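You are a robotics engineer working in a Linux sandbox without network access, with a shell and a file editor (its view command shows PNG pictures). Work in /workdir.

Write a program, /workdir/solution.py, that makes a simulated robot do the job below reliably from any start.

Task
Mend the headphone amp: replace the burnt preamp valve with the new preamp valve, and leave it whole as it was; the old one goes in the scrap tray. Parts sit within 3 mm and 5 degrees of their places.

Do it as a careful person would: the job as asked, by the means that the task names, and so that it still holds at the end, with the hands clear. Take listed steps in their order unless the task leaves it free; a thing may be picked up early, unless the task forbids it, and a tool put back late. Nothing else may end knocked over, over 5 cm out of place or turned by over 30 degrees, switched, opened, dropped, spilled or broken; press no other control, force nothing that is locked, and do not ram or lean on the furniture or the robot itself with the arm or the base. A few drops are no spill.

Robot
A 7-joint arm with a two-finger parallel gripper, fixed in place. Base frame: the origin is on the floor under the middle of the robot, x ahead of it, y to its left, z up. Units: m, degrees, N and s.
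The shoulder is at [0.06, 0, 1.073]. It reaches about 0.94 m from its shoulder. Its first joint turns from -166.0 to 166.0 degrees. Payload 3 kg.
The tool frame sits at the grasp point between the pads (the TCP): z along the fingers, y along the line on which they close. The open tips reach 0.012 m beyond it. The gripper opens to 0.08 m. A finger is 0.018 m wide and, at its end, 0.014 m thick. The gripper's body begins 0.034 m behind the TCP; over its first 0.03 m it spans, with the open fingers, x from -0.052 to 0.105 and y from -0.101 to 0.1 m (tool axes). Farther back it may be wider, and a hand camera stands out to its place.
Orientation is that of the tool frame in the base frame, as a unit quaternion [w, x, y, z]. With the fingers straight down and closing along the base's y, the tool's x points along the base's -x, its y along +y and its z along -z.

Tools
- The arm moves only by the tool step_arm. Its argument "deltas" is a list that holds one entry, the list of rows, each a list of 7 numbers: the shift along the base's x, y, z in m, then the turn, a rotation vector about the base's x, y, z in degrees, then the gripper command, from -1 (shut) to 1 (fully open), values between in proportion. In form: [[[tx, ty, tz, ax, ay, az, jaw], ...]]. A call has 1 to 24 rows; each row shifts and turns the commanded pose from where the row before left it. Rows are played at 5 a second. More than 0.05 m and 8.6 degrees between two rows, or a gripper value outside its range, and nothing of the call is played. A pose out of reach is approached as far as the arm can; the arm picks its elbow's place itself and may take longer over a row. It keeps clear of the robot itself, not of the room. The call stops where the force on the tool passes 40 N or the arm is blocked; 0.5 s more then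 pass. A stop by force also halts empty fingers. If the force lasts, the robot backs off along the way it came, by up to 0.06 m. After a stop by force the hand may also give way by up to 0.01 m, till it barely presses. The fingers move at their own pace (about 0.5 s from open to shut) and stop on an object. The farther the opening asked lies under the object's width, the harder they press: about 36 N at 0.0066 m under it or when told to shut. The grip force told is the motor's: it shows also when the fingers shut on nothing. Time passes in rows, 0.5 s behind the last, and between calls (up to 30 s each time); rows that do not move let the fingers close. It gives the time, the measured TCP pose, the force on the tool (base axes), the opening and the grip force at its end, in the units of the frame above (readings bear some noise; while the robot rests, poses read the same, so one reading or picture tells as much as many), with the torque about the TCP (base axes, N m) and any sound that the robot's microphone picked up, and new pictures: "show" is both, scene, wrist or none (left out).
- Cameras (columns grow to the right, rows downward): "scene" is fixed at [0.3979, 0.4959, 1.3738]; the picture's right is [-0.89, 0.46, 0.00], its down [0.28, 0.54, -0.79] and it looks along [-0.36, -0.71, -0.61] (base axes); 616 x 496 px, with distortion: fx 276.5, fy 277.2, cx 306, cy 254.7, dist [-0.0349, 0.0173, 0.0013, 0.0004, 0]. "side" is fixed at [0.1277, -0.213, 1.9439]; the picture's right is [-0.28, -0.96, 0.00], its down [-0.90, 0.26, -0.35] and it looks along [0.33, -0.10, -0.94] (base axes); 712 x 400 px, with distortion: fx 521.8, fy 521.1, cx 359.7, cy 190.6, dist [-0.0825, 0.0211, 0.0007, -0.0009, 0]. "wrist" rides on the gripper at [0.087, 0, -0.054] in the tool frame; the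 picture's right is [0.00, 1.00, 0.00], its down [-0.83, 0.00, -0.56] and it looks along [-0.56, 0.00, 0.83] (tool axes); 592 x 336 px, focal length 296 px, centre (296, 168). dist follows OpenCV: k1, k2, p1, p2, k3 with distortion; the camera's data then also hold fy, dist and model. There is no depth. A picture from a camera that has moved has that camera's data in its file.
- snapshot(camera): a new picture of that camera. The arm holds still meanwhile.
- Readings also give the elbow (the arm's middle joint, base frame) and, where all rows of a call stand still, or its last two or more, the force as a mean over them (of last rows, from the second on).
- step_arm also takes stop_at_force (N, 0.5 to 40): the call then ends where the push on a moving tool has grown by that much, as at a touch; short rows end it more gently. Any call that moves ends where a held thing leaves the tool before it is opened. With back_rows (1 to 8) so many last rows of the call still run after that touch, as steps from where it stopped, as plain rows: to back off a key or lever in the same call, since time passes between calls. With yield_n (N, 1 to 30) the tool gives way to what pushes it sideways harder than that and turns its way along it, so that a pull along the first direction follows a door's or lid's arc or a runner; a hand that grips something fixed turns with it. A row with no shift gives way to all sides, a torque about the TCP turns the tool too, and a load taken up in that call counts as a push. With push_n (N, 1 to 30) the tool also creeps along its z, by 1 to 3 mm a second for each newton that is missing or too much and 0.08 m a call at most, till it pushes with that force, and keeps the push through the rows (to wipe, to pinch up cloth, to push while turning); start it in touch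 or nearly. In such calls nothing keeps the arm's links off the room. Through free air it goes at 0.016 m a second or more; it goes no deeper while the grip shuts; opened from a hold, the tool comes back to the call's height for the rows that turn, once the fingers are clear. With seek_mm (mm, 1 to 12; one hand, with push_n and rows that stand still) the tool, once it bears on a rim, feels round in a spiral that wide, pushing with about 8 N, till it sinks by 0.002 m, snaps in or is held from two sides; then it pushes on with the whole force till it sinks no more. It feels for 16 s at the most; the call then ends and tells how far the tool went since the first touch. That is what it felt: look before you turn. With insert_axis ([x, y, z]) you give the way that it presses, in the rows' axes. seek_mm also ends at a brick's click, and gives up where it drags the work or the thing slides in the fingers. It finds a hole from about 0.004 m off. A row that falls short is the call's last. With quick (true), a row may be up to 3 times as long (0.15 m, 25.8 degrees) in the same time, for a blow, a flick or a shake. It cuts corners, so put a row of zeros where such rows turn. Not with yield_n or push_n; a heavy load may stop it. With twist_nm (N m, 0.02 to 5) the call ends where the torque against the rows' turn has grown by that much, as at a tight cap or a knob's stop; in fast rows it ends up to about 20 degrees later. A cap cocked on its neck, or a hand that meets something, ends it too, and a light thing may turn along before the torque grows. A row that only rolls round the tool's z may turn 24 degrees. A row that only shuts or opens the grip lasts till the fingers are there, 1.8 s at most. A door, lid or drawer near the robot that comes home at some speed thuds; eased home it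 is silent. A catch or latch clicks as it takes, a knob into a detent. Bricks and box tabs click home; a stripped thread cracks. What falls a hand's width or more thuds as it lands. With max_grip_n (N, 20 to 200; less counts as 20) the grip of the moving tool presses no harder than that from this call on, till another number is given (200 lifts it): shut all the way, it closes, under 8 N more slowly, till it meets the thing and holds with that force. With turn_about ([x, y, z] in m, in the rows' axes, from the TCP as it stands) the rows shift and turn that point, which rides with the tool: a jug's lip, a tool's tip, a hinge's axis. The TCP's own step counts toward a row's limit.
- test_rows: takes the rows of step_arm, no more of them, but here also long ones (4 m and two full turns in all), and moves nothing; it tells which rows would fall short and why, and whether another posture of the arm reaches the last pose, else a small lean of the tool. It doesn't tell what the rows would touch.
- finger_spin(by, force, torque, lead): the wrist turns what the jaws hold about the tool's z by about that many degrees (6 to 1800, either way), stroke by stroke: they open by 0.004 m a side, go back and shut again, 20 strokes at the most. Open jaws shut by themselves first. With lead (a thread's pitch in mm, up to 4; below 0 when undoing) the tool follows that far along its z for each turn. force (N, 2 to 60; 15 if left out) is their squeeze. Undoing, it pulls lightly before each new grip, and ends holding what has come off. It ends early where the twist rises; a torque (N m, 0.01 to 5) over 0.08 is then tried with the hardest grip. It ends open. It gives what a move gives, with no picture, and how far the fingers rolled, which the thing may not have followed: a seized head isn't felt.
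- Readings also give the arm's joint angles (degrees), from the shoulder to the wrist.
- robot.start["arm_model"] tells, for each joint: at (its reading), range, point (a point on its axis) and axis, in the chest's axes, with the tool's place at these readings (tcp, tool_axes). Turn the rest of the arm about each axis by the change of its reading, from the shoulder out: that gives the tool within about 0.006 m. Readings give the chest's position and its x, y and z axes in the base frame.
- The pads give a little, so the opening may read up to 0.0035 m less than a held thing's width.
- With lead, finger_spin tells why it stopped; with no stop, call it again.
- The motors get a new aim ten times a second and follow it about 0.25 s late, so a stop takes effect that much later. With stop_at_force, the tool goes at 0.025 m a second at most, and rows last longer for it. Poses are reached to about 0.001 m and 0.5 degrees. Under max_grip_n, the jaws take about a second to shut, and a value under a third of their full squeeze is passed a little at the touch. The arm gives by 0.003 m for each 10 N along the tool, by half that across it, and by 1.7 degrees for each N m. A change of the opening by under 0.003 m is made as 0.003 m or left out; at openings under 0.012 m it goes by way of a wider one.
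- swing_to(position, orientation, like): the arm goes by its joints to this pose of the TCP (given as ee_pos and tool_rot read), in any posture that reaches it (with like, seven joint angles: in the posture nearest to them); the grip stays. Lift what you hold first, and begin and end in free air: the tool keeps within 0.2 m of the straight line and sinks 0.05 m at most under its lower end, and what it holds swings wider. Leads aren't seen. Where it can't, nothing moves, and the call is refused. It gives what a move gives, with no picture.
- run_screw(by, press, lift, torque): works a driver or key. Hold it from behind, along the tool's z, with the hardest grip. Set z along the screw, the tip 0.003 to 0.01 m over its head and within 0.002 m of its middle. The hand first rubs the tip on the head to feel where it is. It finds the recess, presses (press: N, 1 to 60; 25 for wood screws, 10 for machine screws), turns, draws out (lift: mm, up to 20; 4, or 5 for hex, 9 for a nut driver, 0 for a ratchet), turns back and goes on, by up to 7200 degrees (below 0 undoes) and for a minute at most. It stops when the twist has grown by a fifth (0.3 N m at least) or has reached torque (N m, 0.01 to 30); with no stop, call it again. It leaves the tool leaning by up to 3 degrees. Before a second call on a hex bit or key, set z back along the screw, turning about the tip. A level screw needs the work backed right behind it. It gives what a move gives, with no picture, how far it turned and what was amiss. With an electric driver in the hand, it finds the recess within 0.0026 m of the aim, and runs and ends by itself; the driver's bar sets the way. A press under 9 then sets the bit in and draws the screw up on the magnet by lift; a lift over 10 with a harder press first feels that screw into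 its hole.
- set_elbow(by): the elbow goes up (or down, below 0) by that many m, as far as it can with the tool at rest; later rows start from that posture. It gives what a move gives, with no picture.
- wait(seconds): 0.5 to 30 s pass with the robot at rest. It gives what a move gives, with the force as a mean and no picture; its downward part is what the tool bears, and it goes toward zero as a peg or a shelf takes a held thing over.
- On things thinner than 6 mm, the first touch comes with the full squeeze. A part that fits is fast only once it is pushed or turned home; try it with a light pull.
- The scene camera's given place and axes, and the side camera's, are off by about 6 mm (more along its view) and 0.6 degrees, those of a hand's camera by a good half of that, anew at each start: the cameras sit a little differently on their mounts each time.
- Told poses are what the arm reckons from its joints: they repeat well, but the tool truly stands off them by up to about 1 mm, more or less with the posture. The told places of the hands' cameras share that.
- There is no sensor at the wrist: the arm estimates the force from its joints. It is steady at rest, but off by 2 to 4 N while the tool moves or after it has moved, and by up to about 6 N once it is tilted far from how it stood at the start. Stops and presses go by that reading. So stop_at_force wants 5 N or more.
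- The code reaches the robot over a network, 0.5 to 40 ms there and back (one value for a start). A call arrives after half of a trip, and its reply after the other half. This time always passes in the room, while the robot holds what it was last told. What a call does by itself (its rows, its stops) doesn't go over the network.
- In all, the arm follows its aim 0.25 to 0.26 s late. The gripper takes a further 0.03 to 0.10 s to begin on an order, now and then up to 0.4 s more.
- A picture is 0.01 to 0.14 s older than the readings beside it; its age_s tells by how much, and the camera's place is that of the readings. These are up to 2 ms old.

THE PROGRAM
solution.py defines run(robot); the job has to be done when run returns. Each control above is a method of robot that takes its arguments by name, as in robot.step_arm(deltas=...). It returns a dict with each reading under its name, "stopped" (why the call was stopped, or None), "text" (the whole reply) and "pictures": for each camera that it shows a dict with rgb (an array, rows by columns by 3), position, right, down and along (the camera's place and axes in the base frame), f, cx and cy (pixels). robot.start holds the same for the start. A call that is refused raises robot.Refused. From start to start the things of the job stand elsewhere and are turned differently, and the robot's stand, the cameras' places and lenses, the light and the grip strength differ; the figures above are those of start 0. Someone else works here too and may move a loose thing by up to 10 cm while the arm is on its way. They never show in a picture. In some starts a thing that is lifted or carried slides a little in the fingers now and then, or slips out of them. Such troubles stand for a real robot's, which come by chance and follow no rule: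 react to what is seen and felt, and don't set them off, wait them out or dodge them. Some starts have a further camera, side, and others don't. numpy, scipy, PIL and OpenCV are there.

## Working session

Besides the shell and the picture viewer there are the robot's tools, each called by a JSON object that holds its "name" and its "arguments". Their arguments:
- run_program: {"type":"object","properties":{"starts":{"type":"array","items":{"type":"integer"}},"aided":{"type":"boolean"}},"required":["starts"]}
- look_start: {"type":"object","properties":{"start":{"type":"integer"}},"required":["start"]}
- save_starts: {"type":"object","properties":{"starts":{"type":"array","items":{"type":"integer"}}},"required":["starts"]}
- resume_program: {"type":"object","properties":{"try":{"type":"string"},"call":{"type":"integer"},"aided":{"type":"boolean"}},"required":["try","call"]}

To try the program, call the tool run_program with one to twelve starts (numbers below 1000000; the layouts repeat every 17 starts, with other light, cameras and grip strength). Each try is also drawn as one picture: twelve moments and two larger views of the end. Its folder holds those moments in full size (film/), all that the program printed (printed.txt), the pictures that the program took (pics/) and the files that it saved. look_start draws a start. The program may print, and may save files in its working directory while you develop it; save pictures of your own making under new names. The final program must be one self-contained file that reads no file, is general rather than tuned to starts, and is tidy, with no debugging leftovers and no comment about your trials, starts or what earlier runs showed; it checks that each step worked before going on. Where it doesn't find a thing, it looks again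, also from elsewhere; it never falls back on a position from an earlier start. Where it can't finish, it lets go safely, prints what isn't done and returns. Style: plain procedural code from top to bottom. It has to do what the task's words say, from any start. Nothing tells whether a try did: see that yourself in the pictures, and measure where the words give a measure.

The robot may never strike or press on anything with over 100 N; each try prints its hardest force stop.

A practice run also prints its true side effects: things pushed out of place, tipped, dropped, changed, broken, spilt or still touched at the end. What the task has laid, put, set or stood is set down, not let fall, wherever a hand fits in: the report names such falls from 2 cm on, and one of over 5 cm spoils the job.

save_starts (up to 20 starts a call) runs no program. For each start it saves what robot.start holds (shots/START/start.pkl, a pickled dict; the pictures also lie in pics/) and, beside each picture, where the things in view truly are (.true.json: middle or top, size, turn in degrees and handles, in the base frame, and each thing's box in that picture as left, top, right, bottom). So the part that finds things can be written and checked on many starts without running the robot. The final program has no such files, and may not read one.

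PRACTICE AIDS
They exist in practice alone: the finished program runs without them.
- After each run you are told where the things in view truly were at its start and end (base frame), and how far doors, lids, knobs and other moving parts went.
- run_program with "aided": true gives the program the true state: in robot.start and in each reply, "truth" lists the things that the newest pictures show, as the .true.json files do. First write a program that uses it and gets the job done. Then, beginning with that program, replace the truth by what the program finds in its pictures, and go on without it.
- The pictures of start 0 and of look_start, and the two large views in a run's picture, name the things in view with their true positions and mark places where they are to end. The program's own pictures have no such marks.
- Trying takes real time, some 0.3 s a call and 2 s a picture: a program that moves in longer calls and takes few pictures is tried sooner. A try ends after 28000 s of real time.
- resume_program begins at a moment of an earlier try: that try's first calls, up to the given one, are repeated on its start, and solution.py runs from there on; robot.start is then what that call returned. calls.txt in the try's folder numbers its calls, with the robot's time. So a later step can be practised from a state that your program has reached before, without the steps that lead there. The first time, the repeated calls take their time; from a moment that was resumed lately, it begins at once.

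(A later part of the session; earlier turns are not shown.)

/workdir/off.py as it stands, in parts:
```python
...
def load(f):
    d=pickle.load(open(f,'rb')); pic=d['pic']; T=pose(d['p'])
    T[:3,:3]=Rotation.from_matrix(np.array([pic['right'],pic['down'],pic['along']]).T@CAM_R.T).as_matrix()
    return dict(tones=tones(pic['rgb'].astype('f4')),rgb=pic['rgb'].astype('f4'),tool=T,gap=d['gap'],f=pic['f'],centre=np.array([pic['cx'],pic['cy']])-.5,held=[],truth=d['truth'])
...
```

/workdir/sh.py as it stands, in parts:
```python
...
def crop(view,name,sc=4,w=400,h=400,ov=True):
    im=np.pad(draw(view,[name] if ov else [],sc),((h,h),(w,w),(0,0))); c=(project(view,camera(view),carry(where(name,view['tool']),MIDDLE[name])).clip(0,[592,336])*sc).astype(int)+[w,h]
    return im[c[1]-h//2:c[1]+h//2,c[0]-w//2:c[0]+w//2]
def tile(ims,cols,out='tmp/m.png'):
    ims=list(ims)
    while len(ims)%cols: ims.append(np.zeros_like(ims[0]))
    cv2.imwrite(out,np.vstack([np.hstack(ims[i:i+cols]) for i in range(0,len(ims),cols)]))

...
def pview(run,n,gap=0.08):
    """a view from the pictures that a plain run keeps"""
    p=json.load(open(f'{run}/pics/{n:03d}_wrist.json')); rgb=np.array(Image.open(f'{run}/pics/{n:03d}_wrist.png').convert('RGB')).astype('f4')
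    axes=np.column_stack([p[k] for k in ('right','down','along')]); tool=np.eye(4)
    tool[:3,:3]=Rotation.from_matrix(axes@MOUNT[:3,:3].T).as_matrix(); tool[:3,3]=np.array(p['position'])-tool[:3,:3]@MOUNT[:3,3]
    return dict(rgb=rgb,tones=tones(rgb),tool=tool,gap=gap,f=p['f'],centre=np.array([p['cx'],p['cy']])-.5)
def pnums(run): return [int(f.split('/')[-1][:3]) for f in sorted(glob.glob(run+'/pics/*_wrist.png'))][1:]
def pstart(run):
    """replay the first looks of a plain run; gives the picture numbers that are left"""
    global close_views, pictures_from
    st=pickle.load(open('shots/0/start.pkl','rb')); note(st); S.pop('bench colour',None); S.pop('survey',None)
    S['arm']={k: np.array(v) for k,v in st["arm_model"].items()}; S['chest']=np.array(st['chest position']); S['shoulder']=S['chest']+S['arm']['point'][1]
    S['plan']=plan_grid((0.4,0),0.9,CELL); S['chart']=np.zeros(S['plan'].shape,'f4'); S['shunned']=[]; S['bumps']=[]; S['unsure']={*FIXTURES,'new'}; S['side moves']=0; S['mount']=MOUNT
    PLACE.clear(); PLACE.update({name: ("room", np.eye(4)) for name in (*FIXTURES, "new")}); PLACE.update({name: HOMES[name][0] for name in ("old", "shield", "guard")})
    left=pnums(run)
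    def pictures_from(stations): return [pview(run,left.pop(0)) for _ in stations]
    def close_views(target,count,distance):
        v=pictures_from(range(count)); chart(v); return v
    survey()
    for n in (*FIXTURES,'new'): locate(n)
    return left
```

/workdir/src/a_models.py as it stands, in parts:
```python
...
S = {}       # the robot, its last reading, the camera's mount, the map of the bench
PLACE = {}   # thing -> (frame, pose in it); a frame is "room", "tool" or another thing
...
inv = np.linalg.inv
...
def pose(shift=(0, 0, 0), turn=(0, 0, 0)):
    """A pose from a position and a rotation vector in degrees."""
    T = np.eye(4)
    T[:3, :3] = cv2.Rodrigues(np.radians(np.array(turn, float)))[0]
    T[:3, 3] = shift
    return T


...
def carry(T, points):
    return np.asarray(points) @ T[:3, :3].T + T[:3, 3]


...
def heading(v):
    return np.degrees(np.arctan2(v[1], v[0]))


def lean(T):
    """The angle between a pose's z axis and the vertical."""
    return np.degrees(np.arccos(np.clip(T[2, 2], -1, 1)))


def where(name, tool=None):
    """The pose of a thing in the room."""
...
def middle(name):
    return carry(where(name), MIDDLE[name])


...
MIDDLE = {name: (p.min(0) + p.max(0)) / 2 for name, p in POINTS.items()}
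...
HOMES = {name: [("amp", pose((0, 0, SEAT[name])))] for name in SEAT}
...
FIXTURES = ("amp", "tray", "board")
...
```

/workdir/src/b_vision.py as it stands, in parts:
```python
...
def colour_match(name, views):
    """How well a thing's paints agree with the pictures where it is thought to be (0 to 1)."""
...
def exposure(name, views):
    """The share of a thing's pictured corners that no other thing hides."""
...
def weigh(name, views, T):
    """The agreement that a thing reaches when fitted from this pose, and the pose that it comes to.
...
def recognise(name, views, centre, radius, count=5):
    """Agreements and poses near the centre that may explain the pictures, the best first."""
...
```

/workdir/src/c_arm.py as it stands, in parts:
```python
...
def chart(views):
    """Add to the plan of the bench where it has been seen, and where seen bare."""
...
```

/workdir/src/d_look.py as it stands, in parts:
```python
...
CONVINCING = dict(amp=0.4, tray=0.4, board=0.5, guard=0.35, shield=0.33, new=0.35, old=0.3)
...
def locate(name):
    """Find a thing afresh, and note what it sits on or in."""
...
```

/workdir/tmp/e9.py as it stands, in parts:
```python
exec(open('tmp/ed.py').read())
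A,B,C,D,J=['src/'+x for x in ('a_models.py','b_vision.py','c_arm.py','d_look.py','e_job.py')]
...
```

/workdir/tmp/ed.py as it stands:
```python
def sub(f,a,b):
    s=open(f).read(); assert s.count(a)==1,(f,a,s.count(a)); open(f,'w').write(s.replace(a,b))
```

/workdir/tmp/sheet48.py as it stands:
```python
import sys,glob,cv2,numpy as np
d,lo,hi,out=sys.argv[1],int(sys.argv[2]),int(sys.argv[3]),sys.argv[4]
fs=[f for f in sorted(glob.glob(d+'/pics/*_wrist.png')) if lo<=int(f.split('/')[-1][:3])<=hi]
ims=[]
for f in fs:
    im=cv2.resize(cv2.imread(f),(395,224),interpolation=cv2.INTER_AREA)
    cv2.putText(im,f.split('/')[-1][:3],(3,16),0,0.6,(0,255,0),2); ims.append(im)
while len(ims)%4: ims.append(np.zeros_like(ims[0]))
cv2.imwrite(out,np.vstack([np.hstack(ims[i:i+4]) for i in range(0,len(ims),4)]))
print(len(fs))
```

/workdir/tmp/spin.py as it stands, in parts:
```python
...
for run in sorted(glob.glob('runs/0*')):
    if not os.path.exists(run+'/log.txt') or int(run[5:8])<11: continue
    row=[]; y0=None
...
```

{"name": "run_program", "arguments": {"starts": [60,61,62,63,64,65,66,67]}}

```text
start 60: the program ran to its end; ended at 574 s after 301 calls; force stops 0; side effects: none; picture: runs/027_start60/film.png
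truly, at the start (base frame, m): headphone amp middle [0.74, -0.006, 0.786], turned -11.0 degrees; valve shield middle [0.737, -0.026, 0.823], turned -11.0 degrees; valve guard middle [0.737, -0.026, 0.845], turned -11.0 degrees; power valve middle [0.686, -0.016, 0.829], turned -11.0 degrees; power valve middle [0.788, -0.035, 0.829], turned -11.0 degrees; new preamp valve middle [0.581, 0.34, 0.756], turned 132.0 degrees; scrap tray inside top [0.505, 0.424, 0.744], turned -35.0 degrees
truly, at the end (base frame, m): headphone amp middle [0.74, -0.006, 0.786], turned -11.0 degrees; valve shield middle [0.737, -0.026, 0.823], turned -12.0 degrees; valve guard middle [0.737, -0.026, 0.845], turned -10.0 degrees; power valve middle [0.686, -0.016, 0.829], turned -11.0 degrees; power valve middle [0.788, -0.035, 0.829], turned -11.0 degrees; new preamp valve middle [0.737, -0.026, 0.821], turned -134.0 degrees; burnt preamp valve middle [0.505, 0.427, 0.754], turned 59.0 degrees; scrap tray inside top [0.505, 0.424, 0.744], turned -35.0 degrees; cress seedling middle [0.863, -0.439, 0.913], turned 125.0 degrees
truly, parts that move: kitchen scale tare button slides from 0 (shut) to 2 (open) mm: -0 at the start, -0 to -0 on the way, -0 at the end; heated propagator lamp switch turns from 0 (shut) to 48 (open) degrees: -0 at the start, -0 to -0 on the way, -0 at the end; heated propagator warmth selector turns from 0 (shut) to 150 (open) degrees: 0 at the start, 0 to 0 on the way, 0 at the end
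The amp is mended.

start 61: the program ran to its end; ended at 576 s after 299 calls; force stops 0; side effects: none; picture: runs/027_start61/film.png
truly, at the start (base frame, m): headphone amp middle [0.829, 0.112, 0.786], turned -17.0 degrees; valve shield middle [0.823, 0.093, 0.823], turned -17.0 degrees; valve guard middle [0.823, 0.093, 0.845], turned -17.0 degrees; power valve middle [0.773, 0.108, 0.829], turned -17.0 degrees; power valve middle [0.873, 0.077, 0.829], turned -17.0 degrees; new preamp valve middle [0.573, 0.343, 0.757], turned 146.0 degrees; scrap tray inside top [0.474, 0.451, 0.744], turned -43.0 degrees; scrap tray middle [0.474, 0.451, 0.752], turned -43.0 degrees; kitchen scale middle [0.163, 0.799, 0.889], turned -45.0 degrees
truly, at the end (base frame, m): headphone amp middle [0.829, 0.112, 0.786], turned -17.0 degrees; valve shield middle [0.824, 0.093, 0.823], turned -18.0 degrees; valve guard middle [0.823, 0.093, 0.845], turned -17.0 degrees; power valve middle [0.773, 0.108, 0.829], turned -17.0 degrees; power valve middle [0.873, 0.077, 0.829], turned -17.0 degrees; new preamp valve middle [0.823, 0.093, 0.821], turned 138.0 degrees; burnt preamp valve middle [0.477, 0.448, 0.754], turned 59.0 degrees; scrap tray inside top [0.474, 0.451, 0.744], turned -43.0 degrees; teal band t-shirt middle [1.049, 0.242, 0.772], its own corners (two of the hem, then the upper outer ends) [[0.996, 0.183, 0.741], [1.041, 0.24, 0.741], [1.154, 0.207, 0.741], [0.956, 0.258, 0.741]], the middle of its top edge [1.124, 0.285, 0.745], 21% lying open; heated propagator lamp switch middle [1.092, -0.272, 0.885], turned to -0.0 degrees (shut 0.0, open 48.0)
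truly, parts that move: kitchen scale tare button slides from 0 (shut) to 2 (open) mm: -0 at the start, -0 to -0 on the way, -0 at the end; heated propagator lamp switch turns from 0 (shut) to 48 (open) degrees: -0 at the start, -0 to -0 on the way, -0 at the end; heated propagator warmth selector turns from 0 (shut) to 150 (open) degrees: 0 at the start, 0 to 0 on the way, 0 at the end
The amp is mended.

start 62: the program ran to its end; ended at 908 s after 489 calls; force stops 0; side effects: toaster was pushed out of place; picture: runs/027_start62/film.png
truly, at the start (base frame, m): headphone amp middle [0.654, -0.457, 0.786], turned -38.0 degrees; valve shield middle [0.642, -0.473, 0.823], turned -38.0 degrees; valve guard middle [0.642, -0.473, 0.845], turned -38.0 degrees; power valve middle [0.601, -0.441, 0.829], turned -38.0 degrees; power valve middle [0.682, -0.505, 0.829], turned -38.0 degrees; new preamp valve middle [0.527, -0.243, 0.756], turned -101.0 degrees; scrap tray inside top [0.564, -0.11, 0.744], turned -91.0 degrees; valve board middle [0.582, -0.246, 0.749], turned -100.0 degrees
truly, at the end (base frame, m): headphone amp middle [0.654, -0.457, 0.786], turned -38.0 degrees; valve shield middle [0.642, -0.473, 0.823], turned -39.0 degrees; valve guard middle [0.641, -0.473, 0.845], turned -38.0 degrees; power valve middle [0.601, -0.441, 0.829], turned -38.0 degrees; power valve middle [0.682, -0.505, 0.829], turned -38.0 degrees; new preamp valve middle [0.642, -0.474, 0.821], turned 115.0 degrees; burnt preamp valve middle [0.567, -0.108, 0.754], turned 2.0 degrees; scrap tray inside top [0.564, -0.11, 0.744], turned -91.0 degrees; jacket middle [1.002, -0.467, 1.23], turned -85.0 degrees; teal band t-shirt middle [0.863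, -0.671, 0.772], its own corners (two of the hem, then the upper outer ends) [[0.784, -0.675, 0.741], [0.856, -0.667, 0.741], [0.912, -0.769, 0.741], [0.808, -0.594, 0.741]], the middle of its top edge [0.947, -0.693, 0.745], 21% lying open; valve board middle [0.582, -0.247, 0.749], turned -100.0 degrees
truly, parts that move: kitchen scale tare button slides from 0 (shut) to 2 (open) mm: -0 at the start, -0 to -0 on the way, -0 at the end; toaster browning dial turns from 0 (shut) to 250 (open) degrees: 100 at the start, 100 to 100 on the way, 100 at the end; toaster cancel button slides from 0 (shut) to 2 (open) mm: -0 at the start, -0 to -0 on the way, -0 at the end; toaster lever slides from 0 (shut) to 76 (open) mm: -0 at the start, -0 to -0 on the way, -0 at the end
Setback: the new valve is not to be found.
The amp is mended.

start 63: the program ran to its end; ended at 561 s after 299 calls; force stops 0; side effects: none; picture: runs/027_start63/film.png
truly, at the start (base frame, m): headphone amp middle [0.738, -0.027, 0.786], turned -54.0 degrees; valve shield middle [0.721, -0.039, 0.823], turned -54.0 degrees; valve guard middle [0.721, -0.039, 0.845], turned -54.0 degrees; power valve middle [0.691, 0.003, 0.829], turned -54.0 degrees; power valve middle [0.752, -0.081, 0.829], turned -54.0 degrees; new preamp valve middle [0.579, 0.404, 0.758], turned 93.0 degrees; scrap tray inside top [0.502, 0.488, 0.744], turned -45.0 degrees; valve board middle [0.595, 0.38, 0.749], turned -47.0 degrees; scrap tray middle [0.502, 0.488, 0.752], turned -45.0 degrees
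truly, at the end (base frame, m): headphone amp middle [0.738, -0.027, 0.786], turned -54.0 degrees; valve shield middle [0.721, -0.04, 0.823], turned -55.0 degrees; valve guard middle [0.721, -0.04, 0.845], turned -54.0 degrees; power valve middle [0.691, 0.003, 0.829], turned -54.0 degrees; power valve middle [0.752, -0.082, 0.829], turned -54.0 degrees; new preamp valve middle [0.722, -0.04, 0.821], turned 170.0 degrees; burnt preamp valve middle [0.503, 0.486, 0.754], turned 44.0 degrees; scrap tray inside top [0.502, 0.488, 0.744], turned -45.0 degrees; cress seedling middle [0.863, -0.368, 0.913], turned 125.0 degrees; heated propagator warmth selector middle [1.075, -0.298, 0.894], turned to 0.0 degrees (shut 0.0, open 150.0); heated propagator lamp switch middle [1.127, -0.236, 0.885], turned to -0.0 degrees (shut 0.0, open 48.0)
truly, parts that move: heated propagator warmth selector turns from 0 (shut) to 150 (open) degrees: 0 at the start, 0 to 0 on the way, 0 at the end; heated propagator lamp switch turns from 0 (shut) to 48 (open) degrees: -0 at the start, -0 to -0 on the way, -0 at the end
The amp is mended.

start 64: the program ran to its end; ended at 550 s after 295 calls; force stops 0; side effects: none; picture: runs/027_start64/film.png
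truly, at the start (base frame, m): headphone amp middle [0.684, -0.434, 0.786], turned -94.0 degrees; valve shield middle [0.664, -0.432, 0.823], turned -94.0 degrees; valve guard middle [0.664, -0.432, 0.845], turned -94.0 degrees; power valve middle [0.667, -0.381, 0.829], turned -94.0 degrees; power valve middle [0.661, -0.484, 0.829], turned -94.0 degrees; new preamp valve middle [0.552, -0.22, 0.759], turned -178.0 degrees; burnt preamp valve middle [0.664, -0.432, 0.821], turned -94.0 degrees; scrap tray inside top [0.564, -0.057, 0.744], turned -102.0 degrees
truly, at the end (base frame, m): headphone amp middle [0.684, -0.434, 0.786], turned -94.0 degrees; valve shield middle [0.664, -0.433, 0.823], turned -93.0 degrees; valve guard middle [0.664, -0.433, 0.845], turned -93.0 degrees; power valve middle [0.667, -0.381, 0.829], turned -94.0 degrees; power valve middle [0.661, -0.484, 0.829], turned -94.0 degrees; new preamp valve middle [0.664, -0.433, 0.821], turned 133.0 degrees; burnt preamp valve middle [0.562, -0.055, 0.754], turned -164.0 degrees; scrap tray inside top [0.564, -0.057, 0.744], turned -102.0 degrees; jacket middle [1.002, -0.417, 1.23], turned -85.0 degrees; valve board middle [0.595, -0.196, 0.749], turned -89.0 degrees; teal band t-shirt middle [0.863, -0.621, 0.772], its own corners (two of the hem, then the upper outer ends) [[0.784, -0.625, 0.741], [0.856, -0.617, 0.741], [0.912, -0.719, 0.741], [0.808, -0.544, 0.741]], the middle of its top edge [0.947, -0.643, 0.745], 21% lying open
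truly, parts that move: kitchen scale tare button slides from 0 (shut) to 2 (open) mm: -0 at the start, -0 to -0 on the way, -0 at the end; toaster browning dial turns from 0 (shut) to 250 (open) degrees: 100 at the start, 100 to 100 on the way, 100 at the end; toaster lever slides from 0 (shut) to 76 (open) mm: -0 at the start, -0 to -0 on the way, -0 at the end
The amp is mended.

start 65: the program ran to its end; ended at 573 s after 300 calls; force stops 0; side effects: none; picture: runs/027_start65/film.png
truly, at the start (base frame, m): headphone amp middle [0.636, 0.301, 0.786], turned 1.0 degrees; valve shield middle [0.637, 0.28, 0.823], turned 1.0 degrees; valve guard middle [0.637, 0.28, 0.845], turned 1.0 degrees; power valve middle [0.585, 0.279, 0.829], turned 1.0 degrees; power valve middle [0.689, 0.281, 0.829], turned 1.0 degrees; new preamp valve middle [0.453, 0.408, 0.756], turned 46.0 degrees; scrap tray inside top [0.403, 0.536, 0.744], turned -54.0 degrees
truly, at the end (base frame, m): headphone amp middle [0.636, 0.301, 0.786], turned 1.0 degrees; valve shield middle [0.636, 0.281, 0.823], turned -2.0 degrees; valve guard middle [0.636, 0.281, 0.845], turned 1.0 degrees; power valve middle [0.585, 0.279, 0.829], turned 1.0 degrees; power valve middle [0.689, 0.281, 0.829], turned 1.0 degrees; new preamp valve middle [0.637, 0.28, 0.821], turned -96.0 degrees; burnt preamp valve middle [0.394, 0.543, 0.754], turned 50.0 degrees; scrap tray inside top [0.403, 0.536, 0.744], turned -54.0 degrees; valve board middle [0.474, 0.426, 0.749], turned -50.0 degrees; jacket middle [0.933, 0.555, 1.23], turned -40.0 degrees; teal band t-shirt middle [0.979, 0.313, 0.772], its own corners (two of the hem, then the upper outer ends) [[0.926,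 0.253, 0.741], [0.971, 0.31, 0.741], [1.083, 0.278, 0.741], [0.885, 0.328, 0.741]], the middle of its top edge [1.054, 0.356, 0.745], 21% lying open
truly, parts that move: kitchen scale tare button slides from 0 (shut) to 2 (open) mm: -0 at the start, -0 to -0 on the way, -0 at the end
The amp is mended.

start 66: the program ran to its end; ended at 491 s after 270 calls; force stops 0; side effects: none; picture: runs/027_start66/film.png
truly, at the start (base frame, m): headphone amp middle [0.539, -0.569, 0.786], turned -150.0 degrees; valve shield middle [0.529, -0.551, 0.823], turned -150.0 degrees; valve guard middle [0.529, -0.551, 0.845], turned -150.0 degrees; power valve middle [0.574, -0.526, 0.829], turned -150.0 degrees; power valve middle [0.484, -0.577, 0.829], turned -150.0 degrees; new preamp valve middle [0.638, -0.119, 0.755], turned -137.0 degrees; scrap tray inside top [0.599, 0.042, 0.744], turned -83.0 degrees; valve board middle [0.58, -0.09, 0.749], turned -90.0 degrees; scrap tray middle [0.599, 0.042, 0.752], turned -83.0 degrees
truly, at the end (base frame, m): headphone amp middle [0.539, -0.569, 0.786], turned -150.0 degrees; valve shield middle [0.529, -0.551, 0.823], turned -151.0 degrees; valve guard middle [0.529, -0.551, 0.845], turned -151.0 degrees; power valve middle [0.574, -0.526, 0.829], turned -150.0 degrees; power valve middle [0.484, -0.577, 0.829], turned -150.0 degrees; new preamp valve middle [0.529, -0.552, 0.821], turned 120.0 degrees; burnt preamp valve middle [0.599, 0.046, 0.754], turned -179.0 degrees; scrap tray inside top [0.599, 0.042, 0.744], turned -83.0 degrees; teal band t-shirt middle [0.863, -0.521, 0.772], its own corners (two of the hem, then the upper outer ends) [[0.784, -0.525, 0.741], [0.856,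 -0.517, 0.741], [0.912, -0.619, 0.741], [0.808, -0.444, 0.741]], the middle of its top edge [0.947, -0.543, 0.745], 21% lying open; heated propagator lamp switch middle [0.53, -0.914, 0.885], turned to -0.0 degrees (shut 0.0, open 48.0); heated propagator warmth selector middle [0.45, -0.921, 0.894], turned to 0.0 degrees (shut 0.0, open 150.0); cress seedling middle [0.25, -0.82, 0.913], turned 80.0 degrees
truly, parts that move: kitchen scale tare button slides from 0 (shut) to 2 (open) mm: -0 at the start, -0 to -0 on the way, -0 at the end; heated propagator lamp switch turns from 0 (shut) to 48 (open) degrees: -0 at the start, -0 to -0 on the way, -0 at the end; heated propagator warmth selector turns from 0 (shut) to 150 (open) degrees: 0 at the start, 0 to 0 on the way, 0 at the end
The amp is mended.

start 67: the program ran to its end; ended at 584 s after 310 calls; force stops 0; side effects: none; picture: runs/027_start67/film.png
truly, at the start (base frame, m): headphone amp middle [0.76, 0.048, 0.786], turned -21.0 degrees; valve shield middle [0.752, 0.029, 0.823], turned -21.0 degrees; valve guard middle [0.752, 0.029, 0.845], turned -21.0 degrees; power valve middle [0.704, 0.047, 0.829], turned -21.0 degrees; power valve middle [0.801, 0.01, 0.829], turned -21.0 degrees; new preamp valve middle [0.689, 0.396, 0.758], turned 12.0 degrees; scrap tray inside top [0.585, 0.492, 0.744], turned -51.0 degrees
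truly, at the end (base frame, m): headphone amp middle [0.76, 0.048, 0.786], turned -21.0 degrees; valve shield middle [0.752, 0.029, 0.823], turned -20.0 degrees; valve guard middle [0.753, 0.029, 0.845], turned -21.0 degrees; power valve middle [0.704, 0.047, 0.829], turned -21.0 degrees; power valve middle [0.801, 0.01, 0.829], turned -21.0 degrees; new preamp valve middle [0.753, 0.029, 0.821], turned 133.0 degrees; burnt preamp valve middle [0.591, 0.492, 0.754], turned 43.0 degrees; scrap tray inside top [0.585, 0.492, 0.744], turned -51.0 degrees; cress seedling middle [0.933, -0.368, 0.913], turned 125.0 degrees
truly, parts that move: kitchen scale tare button slides from 0 (shut) to 2 (open) mm: -0 at the start, -0 to -0 on the way, -0 at the end
The amp is mended.
```

```bash
cd /workdir && ls runs/027_start62/pics/*wrist.png | sed 's/.*\///;s/_wrist.png//' | tr '\n' ' '; python tmp/sheet48.py runs/027_start62 60 260 tmp/s62.png
```

```text
000 003 007 010 014 018 022 026 030 035 040 045 050 054 058 062 067 072 077 082 086 089 093 096 101 105 109 114 117 121 124 128 132 136 139 143 146 150 154 157 162 166 169 173 176 179 182 186 189 192 196 199 202 205 209 212 215 219 222 225 228 233 237 241 245 249 255 264 274 279 283 289 298 309 313 317 323 333 345 356 368 378 389 393 397 402 412 414 423 428 432 437 446 448 460 464 468 473 483 485 495 500 504 509 518 520 531 535 539 52
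```

View /workdir/tmp/s62.png

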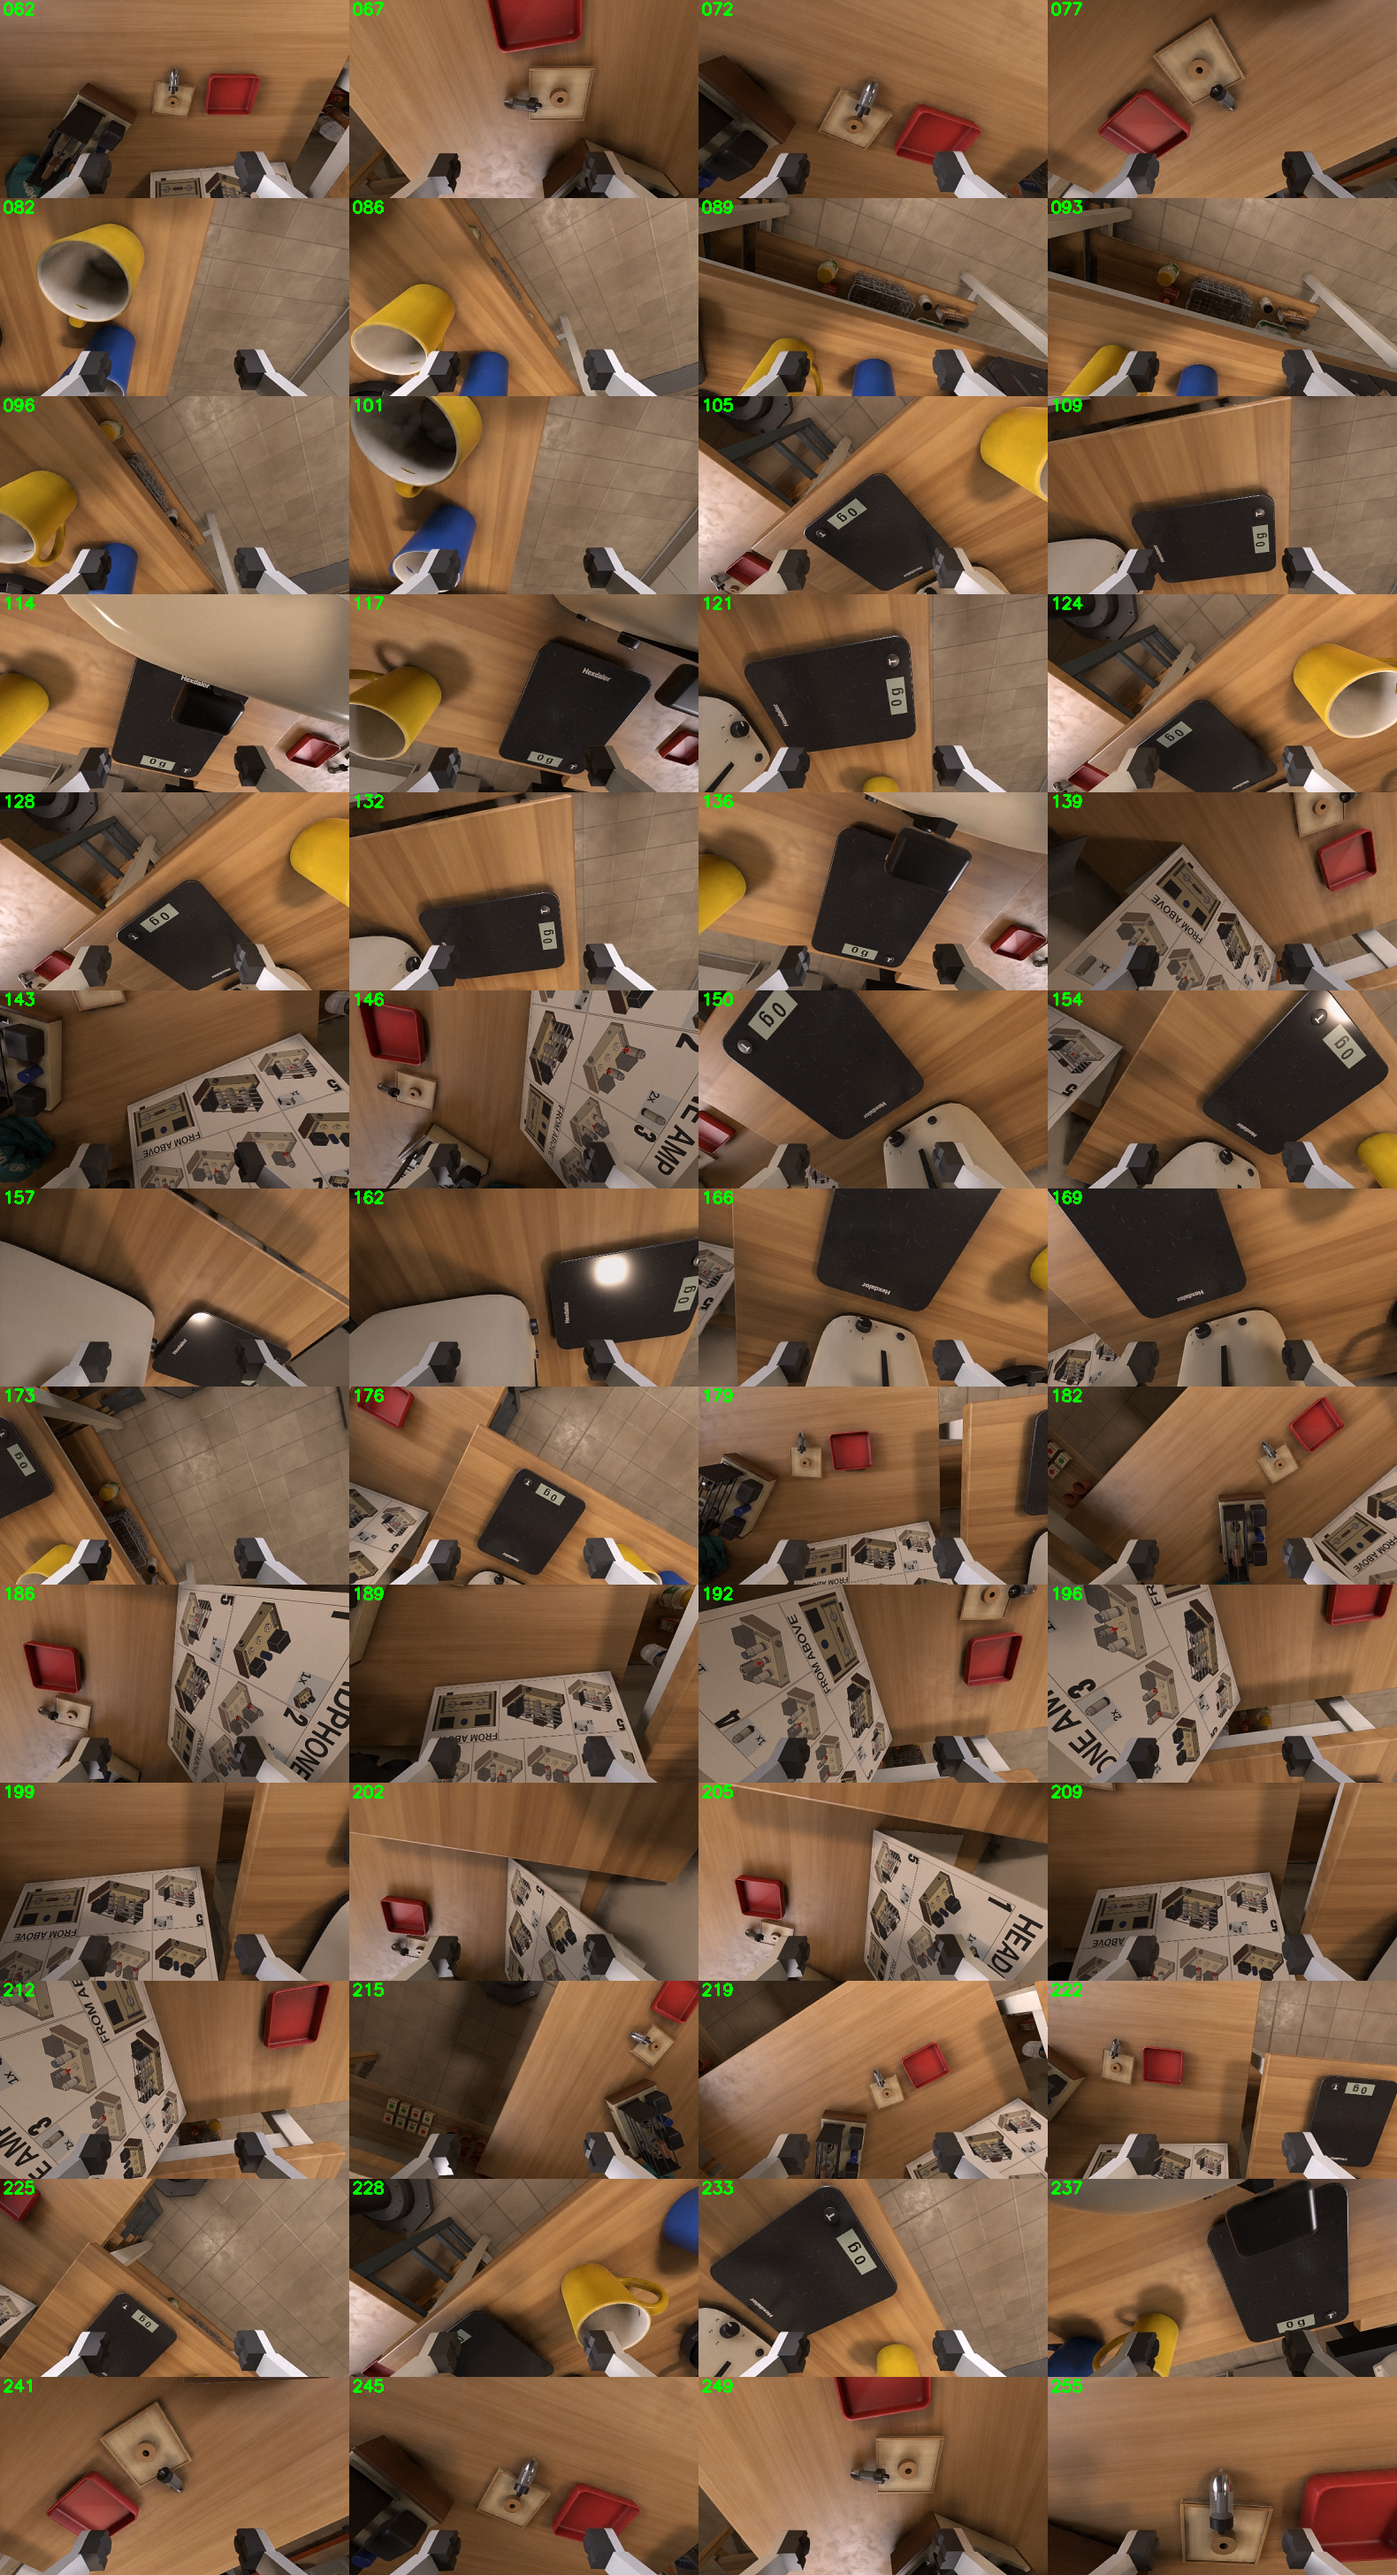

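View /workdir/runs/027_start62/film.png

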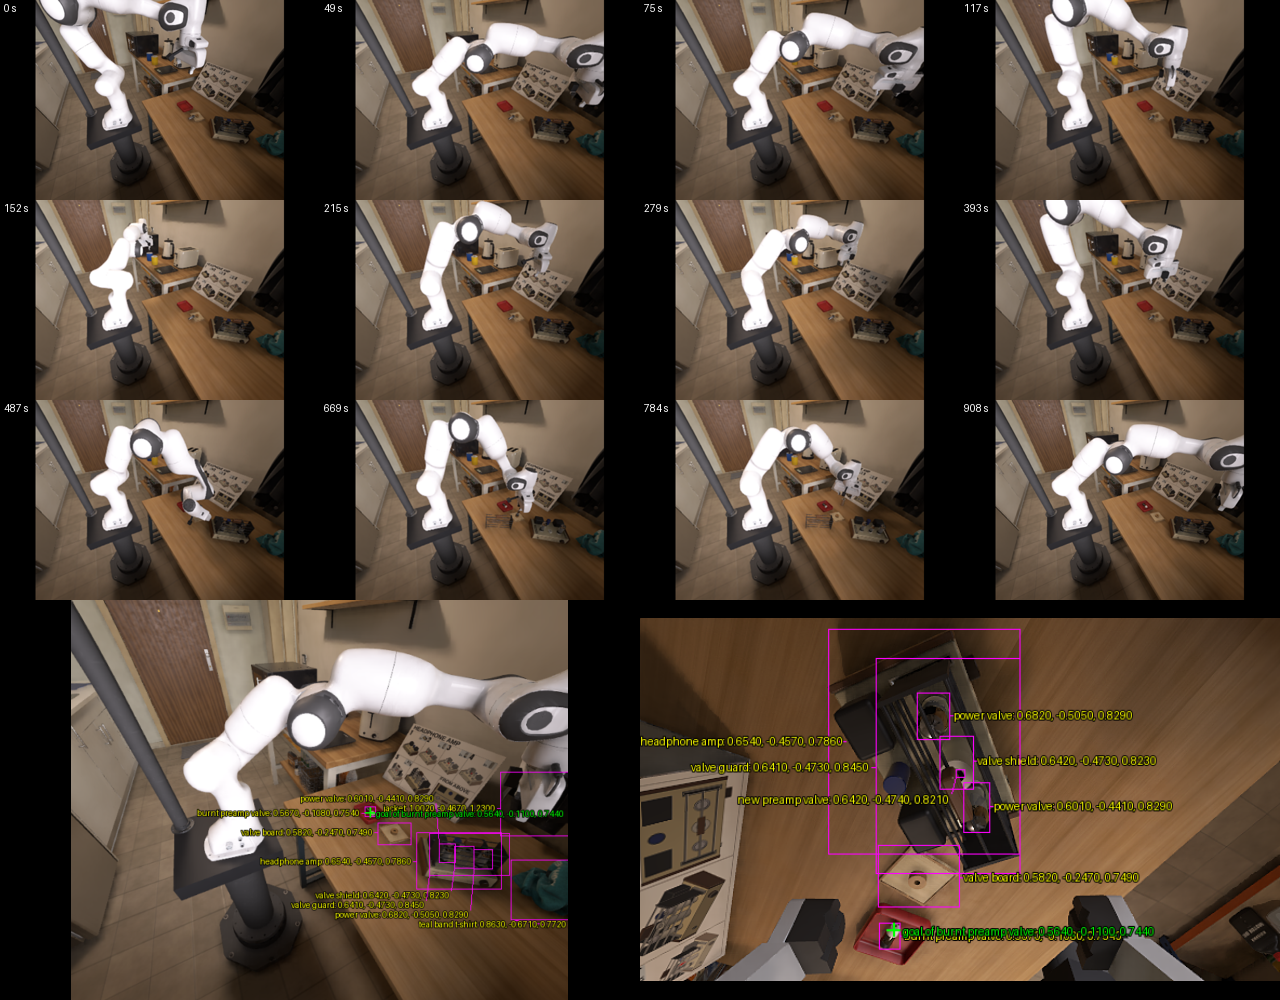

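```bash
cd /workdir && python - <<'E'
exec(open('tmp/ed.py').read())
sub('sh.py',"def pstart(run):","def pstart(run,names=(*FIXTURES,'new')):")
sub('sh.py',"for n in (*FIXTURES,'new'): locate(n)","for n in names: locate(n)")
E
cat > tmp/r62.py <<'E'
exec(open('sh.py').read())
run='runs/027_start62'
left=pstart(run,FIXTURES); print(left[:5],S['bench colour'])
r=recognise('new',S['survey'],middle('board'),.16)
for s,T in r[:4]: print('survey',round(s,3),carry(T,MIDDLE['new'])*1000,round(lean(T)),round(heading(T[:3,2])))
T0=r[0][1]; ims=[]
for ns in ((67,72,77),(241,245,249)):
    vs=[pview(run,n) for n in ns]
    s,T=weigh('new',vs,T0); print(ns,round(s,3),middle('new')*1000,round(lean(T)),round(heading(T[:3,2])),'col',colour_match('new',vs))
    aim=middle('new')
    r=recognise('new',vs,aim,.25)
    for s,T in r[:5]:
        PLACE['new']=('room',T); print('   ',round(s,3),middle('new')*1000,round(lean(T)),round(heading(T[:3,2])),round(exposure('new',vs),2),'col',round(colour_match('new',vs),2))
    PLACE['new']=('room',r[0][1]); ims+=[crop(v,'new',4,400,300) for v in vs]
tile(ims,3)
E
OMP_NUM_THREADS=1 python tmp/r62.py
```

```text
[67, 72, 77, 82, 86] [4.59 0.34 0.42]
survey 0.42 [ 529.94 -248.32  754.89] 104 178
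survey 0.372 [ 528.38 -236.39  759.68] 102 158
survey 0.272 [ 512.5  -239.19  769.1 ] 9 48
survey 0.271 [ 522.34 -249.25  750.75] 90 -2
(67, 72, 77) 0.549 [ 528.91 -242.92  757.04] 110 174 col 0.4646971415339443
    0.529 [ 528.83 -243.32  757.13] 110 176 1.0 col 0.47
    0.251 [ 528.29 -245.41  752.95] 98 -6 0.9 col 0.36
    0.242 [ 529.31 -246.39  752.16] 96 -8 0.9 col 0.36
    0.235 [ 527.05 -244.02  753.26] 82 9 0.98 col 0.34
    0.218 [ 528.14 -236.3   755.76] 98 153 1.0 col 0.3
(241, 245, 249) 0.54 [ 528.99 -243.09  756.83] 111 175 col 0.45771873912227395
    0.392 [ 527.89 -244.63  758.09] 105 -180 1.0 col 0.46
    0.24 [ 529.41 -245.92  751.74] 94 -5 0.9 col 0.35
    0.205 [ 526.78 -246.14  752.07] 87 13 0.95 col 0.31
    0.205 [ 525.55 -248.08  750.84] 92 156 0.94 col 0.34
    0.194 [ 525.78 -248.51  761.47] 91 -151 1.0 col 0.34
```

View /workdir/tmp/m.png

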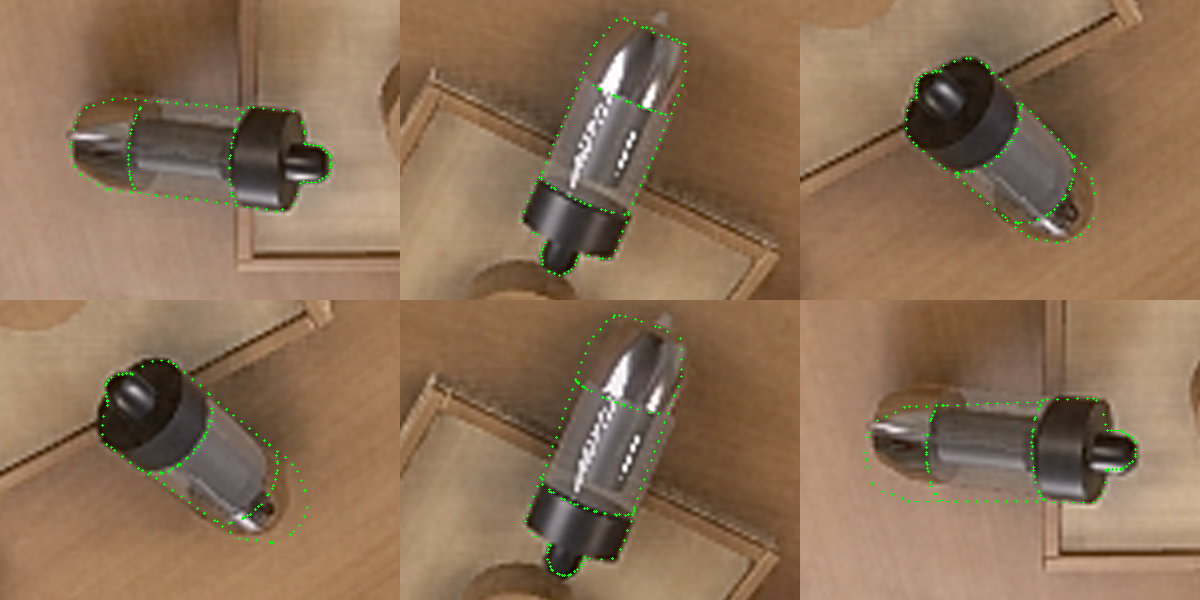

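```bash
cd /workdir && mkdir -p tmp/cache && cat > tmp/mkcache.py <<'E'
exec(open('sh.py').read())
import os
runs=[r for r in sorted(glob.glob('runs/02*')+glob.glob('runs/019*')) if not os.path.exists(r+'/log.txt')]
_rec=recognise
def recognise(name,views,*a):
    r=_rec(name,views,*a)
    if views is S['survey']: LOGS.append((name,[(s,carry(T,MIDDLE[name])) for s,T in r]))
    return r
for run in runs[int(sys.argv[1])::2]:
    LOGS=[]
    try: left=pstart(run,FIXTURES)
    except Exception as e: print(run,'ERR',repr(e),flush=True); continue
    txt=[]
    for name,r in LOGS:
        ok=[np.linalg.norm(c-middle(name))<.05 for s,c in r]
        txt.append(f"{name} {max([s for (s,c),o in zip(r,ok) if o],default=0):.2f} {max([s for (s,c),o in zip(r,ok) if not o],default=0):.2f}")
    guess=_rec('new',S['survey'],middle('board'),.16)
    pickle.dump(dict(PLACE=dict(PLACE),S={k:v for k,v in S.items() if k!='survey'},left=left,guess=guess),open('tmp/cache/'+run[5:]+'.pkl','wb'))
    print(run[5:],*txt,'new',round(guess[0][0],2),flush=True)
E
(OMP_NUM_THREADS=1 python tmp/mkcache.py 0 > tmp/c0.txt 2>&1 & OMP_NUM_THREADS=1 python tmp/mkcache.py 1 > tmp/c1.txt 2>&1; wait); cat tmp/c0.txt tmp/c1.txt | awk '{print NF}' | sort | uniq -c
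```

```text
Still running in the background as job /tmp/bash_jobs.1000/0ca26b1246bc (pid 8907).
```

```bash
cd /workdir && grep -h ERR tmp/c0.txt tmp/c1.txt; cat tmp/c0.txt tmp/c1.txt | grep -v ERR | python -c "
import sys,numpy as np
R=[l.split() for l in sys.stdin]; print(len(R),[r for r in R if len(r)!=12])
R=[r for r in R if len(r)==12]
for n,i in (('amp',2),('tray',5),('board',8)):
    t=np.array([float(r[i]) for r in R]); g=np.array([float(r[i+1]) for r in R])
    print(n,'true',np.percentile(t,[0,10,50]).round(2),'ghost',np.percentile(g,[50,90,100]).round(2),'min margin',(t-g).min().round(2))
print('new',np.percentile([float(r[11]) for r in R],[0,10,50]))
"
cat >> sh.py <<'E'
def cached(tag):
    d=pickle.load(open(f'tmp/cache/{tag}.pkl','rb')); PLACE.clear(); PLACE.update(d['PLACE']); S.update(d['S']); return d
E
cat > tmp/jit.py <<'E'
exec(open('sh.py').read())
rng=np.random.default_rng(1)
def look(name,views,T):
    PLACE[name]=('room',T); aim=middle(name)
    if 'best_match' in globals(): return best_match(name,views)
    scored=[weigh(name,views,T)]
    if scored[0][0]<CONVINCING[name]+.12:
        scored+=[weigh(name,views,where(f)@h) for f,h in HOMES[name]]+recognise(name,views,aim,.25)
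    return max(scored,key=first)
tags=[f[10:-4] for f in sorted(glob.glob('tmp/cache/*.pkl'))]
for tag in tags[int(sys.argv[1])::2]:
    d=cached(tag); vs=[pview('runs/'+tag,n) for n in d['left'][:3]]; chart(vs); out=[]
    for k in range(3):
        T=d['guess'][0][1]; p=pose(carry(T,MIDDLE['new']))
        T=p@pose(rng.normal(size=3)*(.003,.003,.001)*k,rng.normal(size=3)*6*k)@inv(p)@T
        out.append(look('new',vs,T))
    best=max(out,key=first)[1]
    print(tag,*[f'{s:.2f}' for s,T in out],'dev',*[f"{np.abs(carry(T,[(0,0,0),(0,0,.055)])-carry(best,[(0,0,0),(0,0,.055)])).max()*1000:.1f}" for s,T in out],flush=True)
E
(OMP_NUM_THREADS=1 python tmp/jit.py 0 > tmp/j0.txt 2>&1 & OMP_NUM_THREADS=1 python tmp/jit.py 1 > tmp/j1.txt 2>&1; wait); cat tmp/j0.txt tmp/j1.txt | awk '{m=$2; if($3<m)m=$3; if($4<m)m=$4; if(m<0.47||$6>2||$7>2||$8>2) print}'
```

```text
runs/019_start30 ERR Trouble('the amp is not to be found')
runs/020_start19 ERR Trouble('the amp is not to be found')
49 [['025_start47', 'amp', '0.00', '0.12', 'amp', '0.45', '0.11', 'tray', '0.52', '0.08', 'board', '0.73', '0.48', 'new', '0.61'], ['027_start64', 'amp', '0.00', '0.11', 'amp', '0.43', '0.13', 'tray', '0.50', '0.00', 'board', '0.79', '0.29', 'new', '0.61']]
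amp true [0.07 0.31 0.46] ghost [0.1  0.13 0.15] min margin -0.05
tray true [0.48 0.54 0.64] ghost [0.   0.11 0.17] min margin 0.4
board true [0.54 0.68 0.74] ghost [0.25 0.32 0.42] min margin 0.31
new [0.35  0.448 0.56 ]
019_start17 0.56 0.57 0.56 dev 0.3 0.0 2.1
Traceback (most recent call last):
  File "/workdir/tmp/jit.py", line 16, in <module>
    out.append(look('new',vs,T))
               ~~~~^^^^^^^^^^^^
  File "/workdir/tmp/jit.py", line 8, in look
  File "<string>", line 642, in recognise
  File "<string>", line 526, in search
KeyError: 'survey'
Traceback (most recent call last):
  File "/workdir/tmp/jit.py", line 16, in <module>
    out.append(look('new',vs,T))
               ~~~~^^^^^^^^^^^^
  File "/workdir/tmp/jit.py", line 8, in look
  File "<string>", line 642, in recognise
  File "<string>", line 526, in search
KeyError: 'survey'
```

```bash
cd /workdir && sed -i "s/S.update(d\['S'\]); return d/S.update(d['S']); S['survey']=[pview('runs\/'+tag,n) for n in pnums('runs\/'+tag)[:4]]; return d/" sh.py; cat tmp/c0.txt tmp/c1.txt | grep -v ERR | sort -k3 -n | head -12; python tmp/sheet48.py runs/027_start64 1 48 tmp/s64.png; (OMP_NUM_THREADS=1 python tmp/jit.py 0 > tmp/j0.txt 2>&1 & OMP_NUM_THREADS=1 python tmp/jit.py 1 > tmp/j1.txt 2>&1; wait); cat tmp/j0.txt tmp/j1.txt | awk '{m=$2; if($3<m)m=$3; if($4<m)m=$4; if(m<0.47||$6>2||$7>2||$8>2) print}'
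```

```text
025_start47 amp 0.00 0.12 amp 0.45 0.11 tray 0.52 0.08 board 0.73 0.48 new 0.61
027_start64 amp 0.00 0.11 amp 0.43 0.13 tray 0.50 0.00 board 0.79 0.29 new 0.61
025_start45 amp 0.07 0.12 tray 0.60 0.05 board 0.78 0.27 new 0.48
027_start62 amp 0.12 0.13 tray 0.64 0.04 board 0.71 0.27 new 0.42
019_start31 amp 0.27 0.15 tray 0.48 0.00 board 0.78 0.26 new 0.62
020_start27 amp 0.29 0.12 tray 0.63 0.00 board 0.69 0.35 new 0.6
027_start60 amp 0.30 0.10 tray 0.76 0.00 board 0.82 0.40 new 0.64
027_start67 amp 0.32 0.05 tray 0.49 0.00 board 0.54 0.10 new 0.5
019_start20 amp 0.33 0.08 tray 0.54 0.14 board 0.65 0.18 new 0.54
025_start46 amp 0.33 0.00 tray 0.69 0.00 board 0.74 0.18 new 0.53
025_start41 amp 0.34 0.11 tray 0.67 0.00 board 0.82 0.32 new 0.43
026_start59 amp 0.38 0.12 tray 0.83 0.06 board 0.76 0.31 new 0.63
13
019_start17 0.56 0.57 0.56 dev 0.3 0.0 2.1
019_start21 0.42 0.40 0.50 dev 5.3 6.3 0.0
020_start27 0.51 0.50 0.49 dev 0.0 0.2 2.4
025_start41 0.45 0.47 0.34 dev 0.7 0.0 6.9
025_start43 0.49 0.49 0.44 dev 0.1 0.0 1.9
025_start47 0.27 0.25 0.25 dev 0.0 267.1 266.6
025_start49 0.47 0.47 0.46 dev 0.0 0.1 0.2
026_start55 0.43 0.46 0.55 dev 7.0 5.5 0.0
026_start59 0.61 0.49 0.60 dev 0.0 4.2 0.4
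027_start61 0.49 0.51 0.53 dev 2.9 0.5 0.0
027_start65 0.49 0.48 0.60 dev 3.7 3.0 0.0
020_start18 0.53 0.49 0.55 dev 1.6 2.5 0.0
020_start28 0.56 0.56 0.32 dev 0.0 0.1 9.4
020_start32 0.44 0.46 0.44 dev 0.1 0.0 0.1
024_start36 0.57 0.48 0.53 dev 0.0 5.5 0.7
024_start38 0.46 0.46 0.45 dev 0.4 0.0 0.5
025_start44 0.48 0.47 0.47 dev 0.0 1.6 2.1
026_start58 0.37 0.39 0.38 dev 2.4 0.0 1.8
027_start62 0.55 0.41 0.49 dev 0.0 7.5 1.6
027_start66 0.51 0.49 0.49 dev 0.0 0.1 3.8
```

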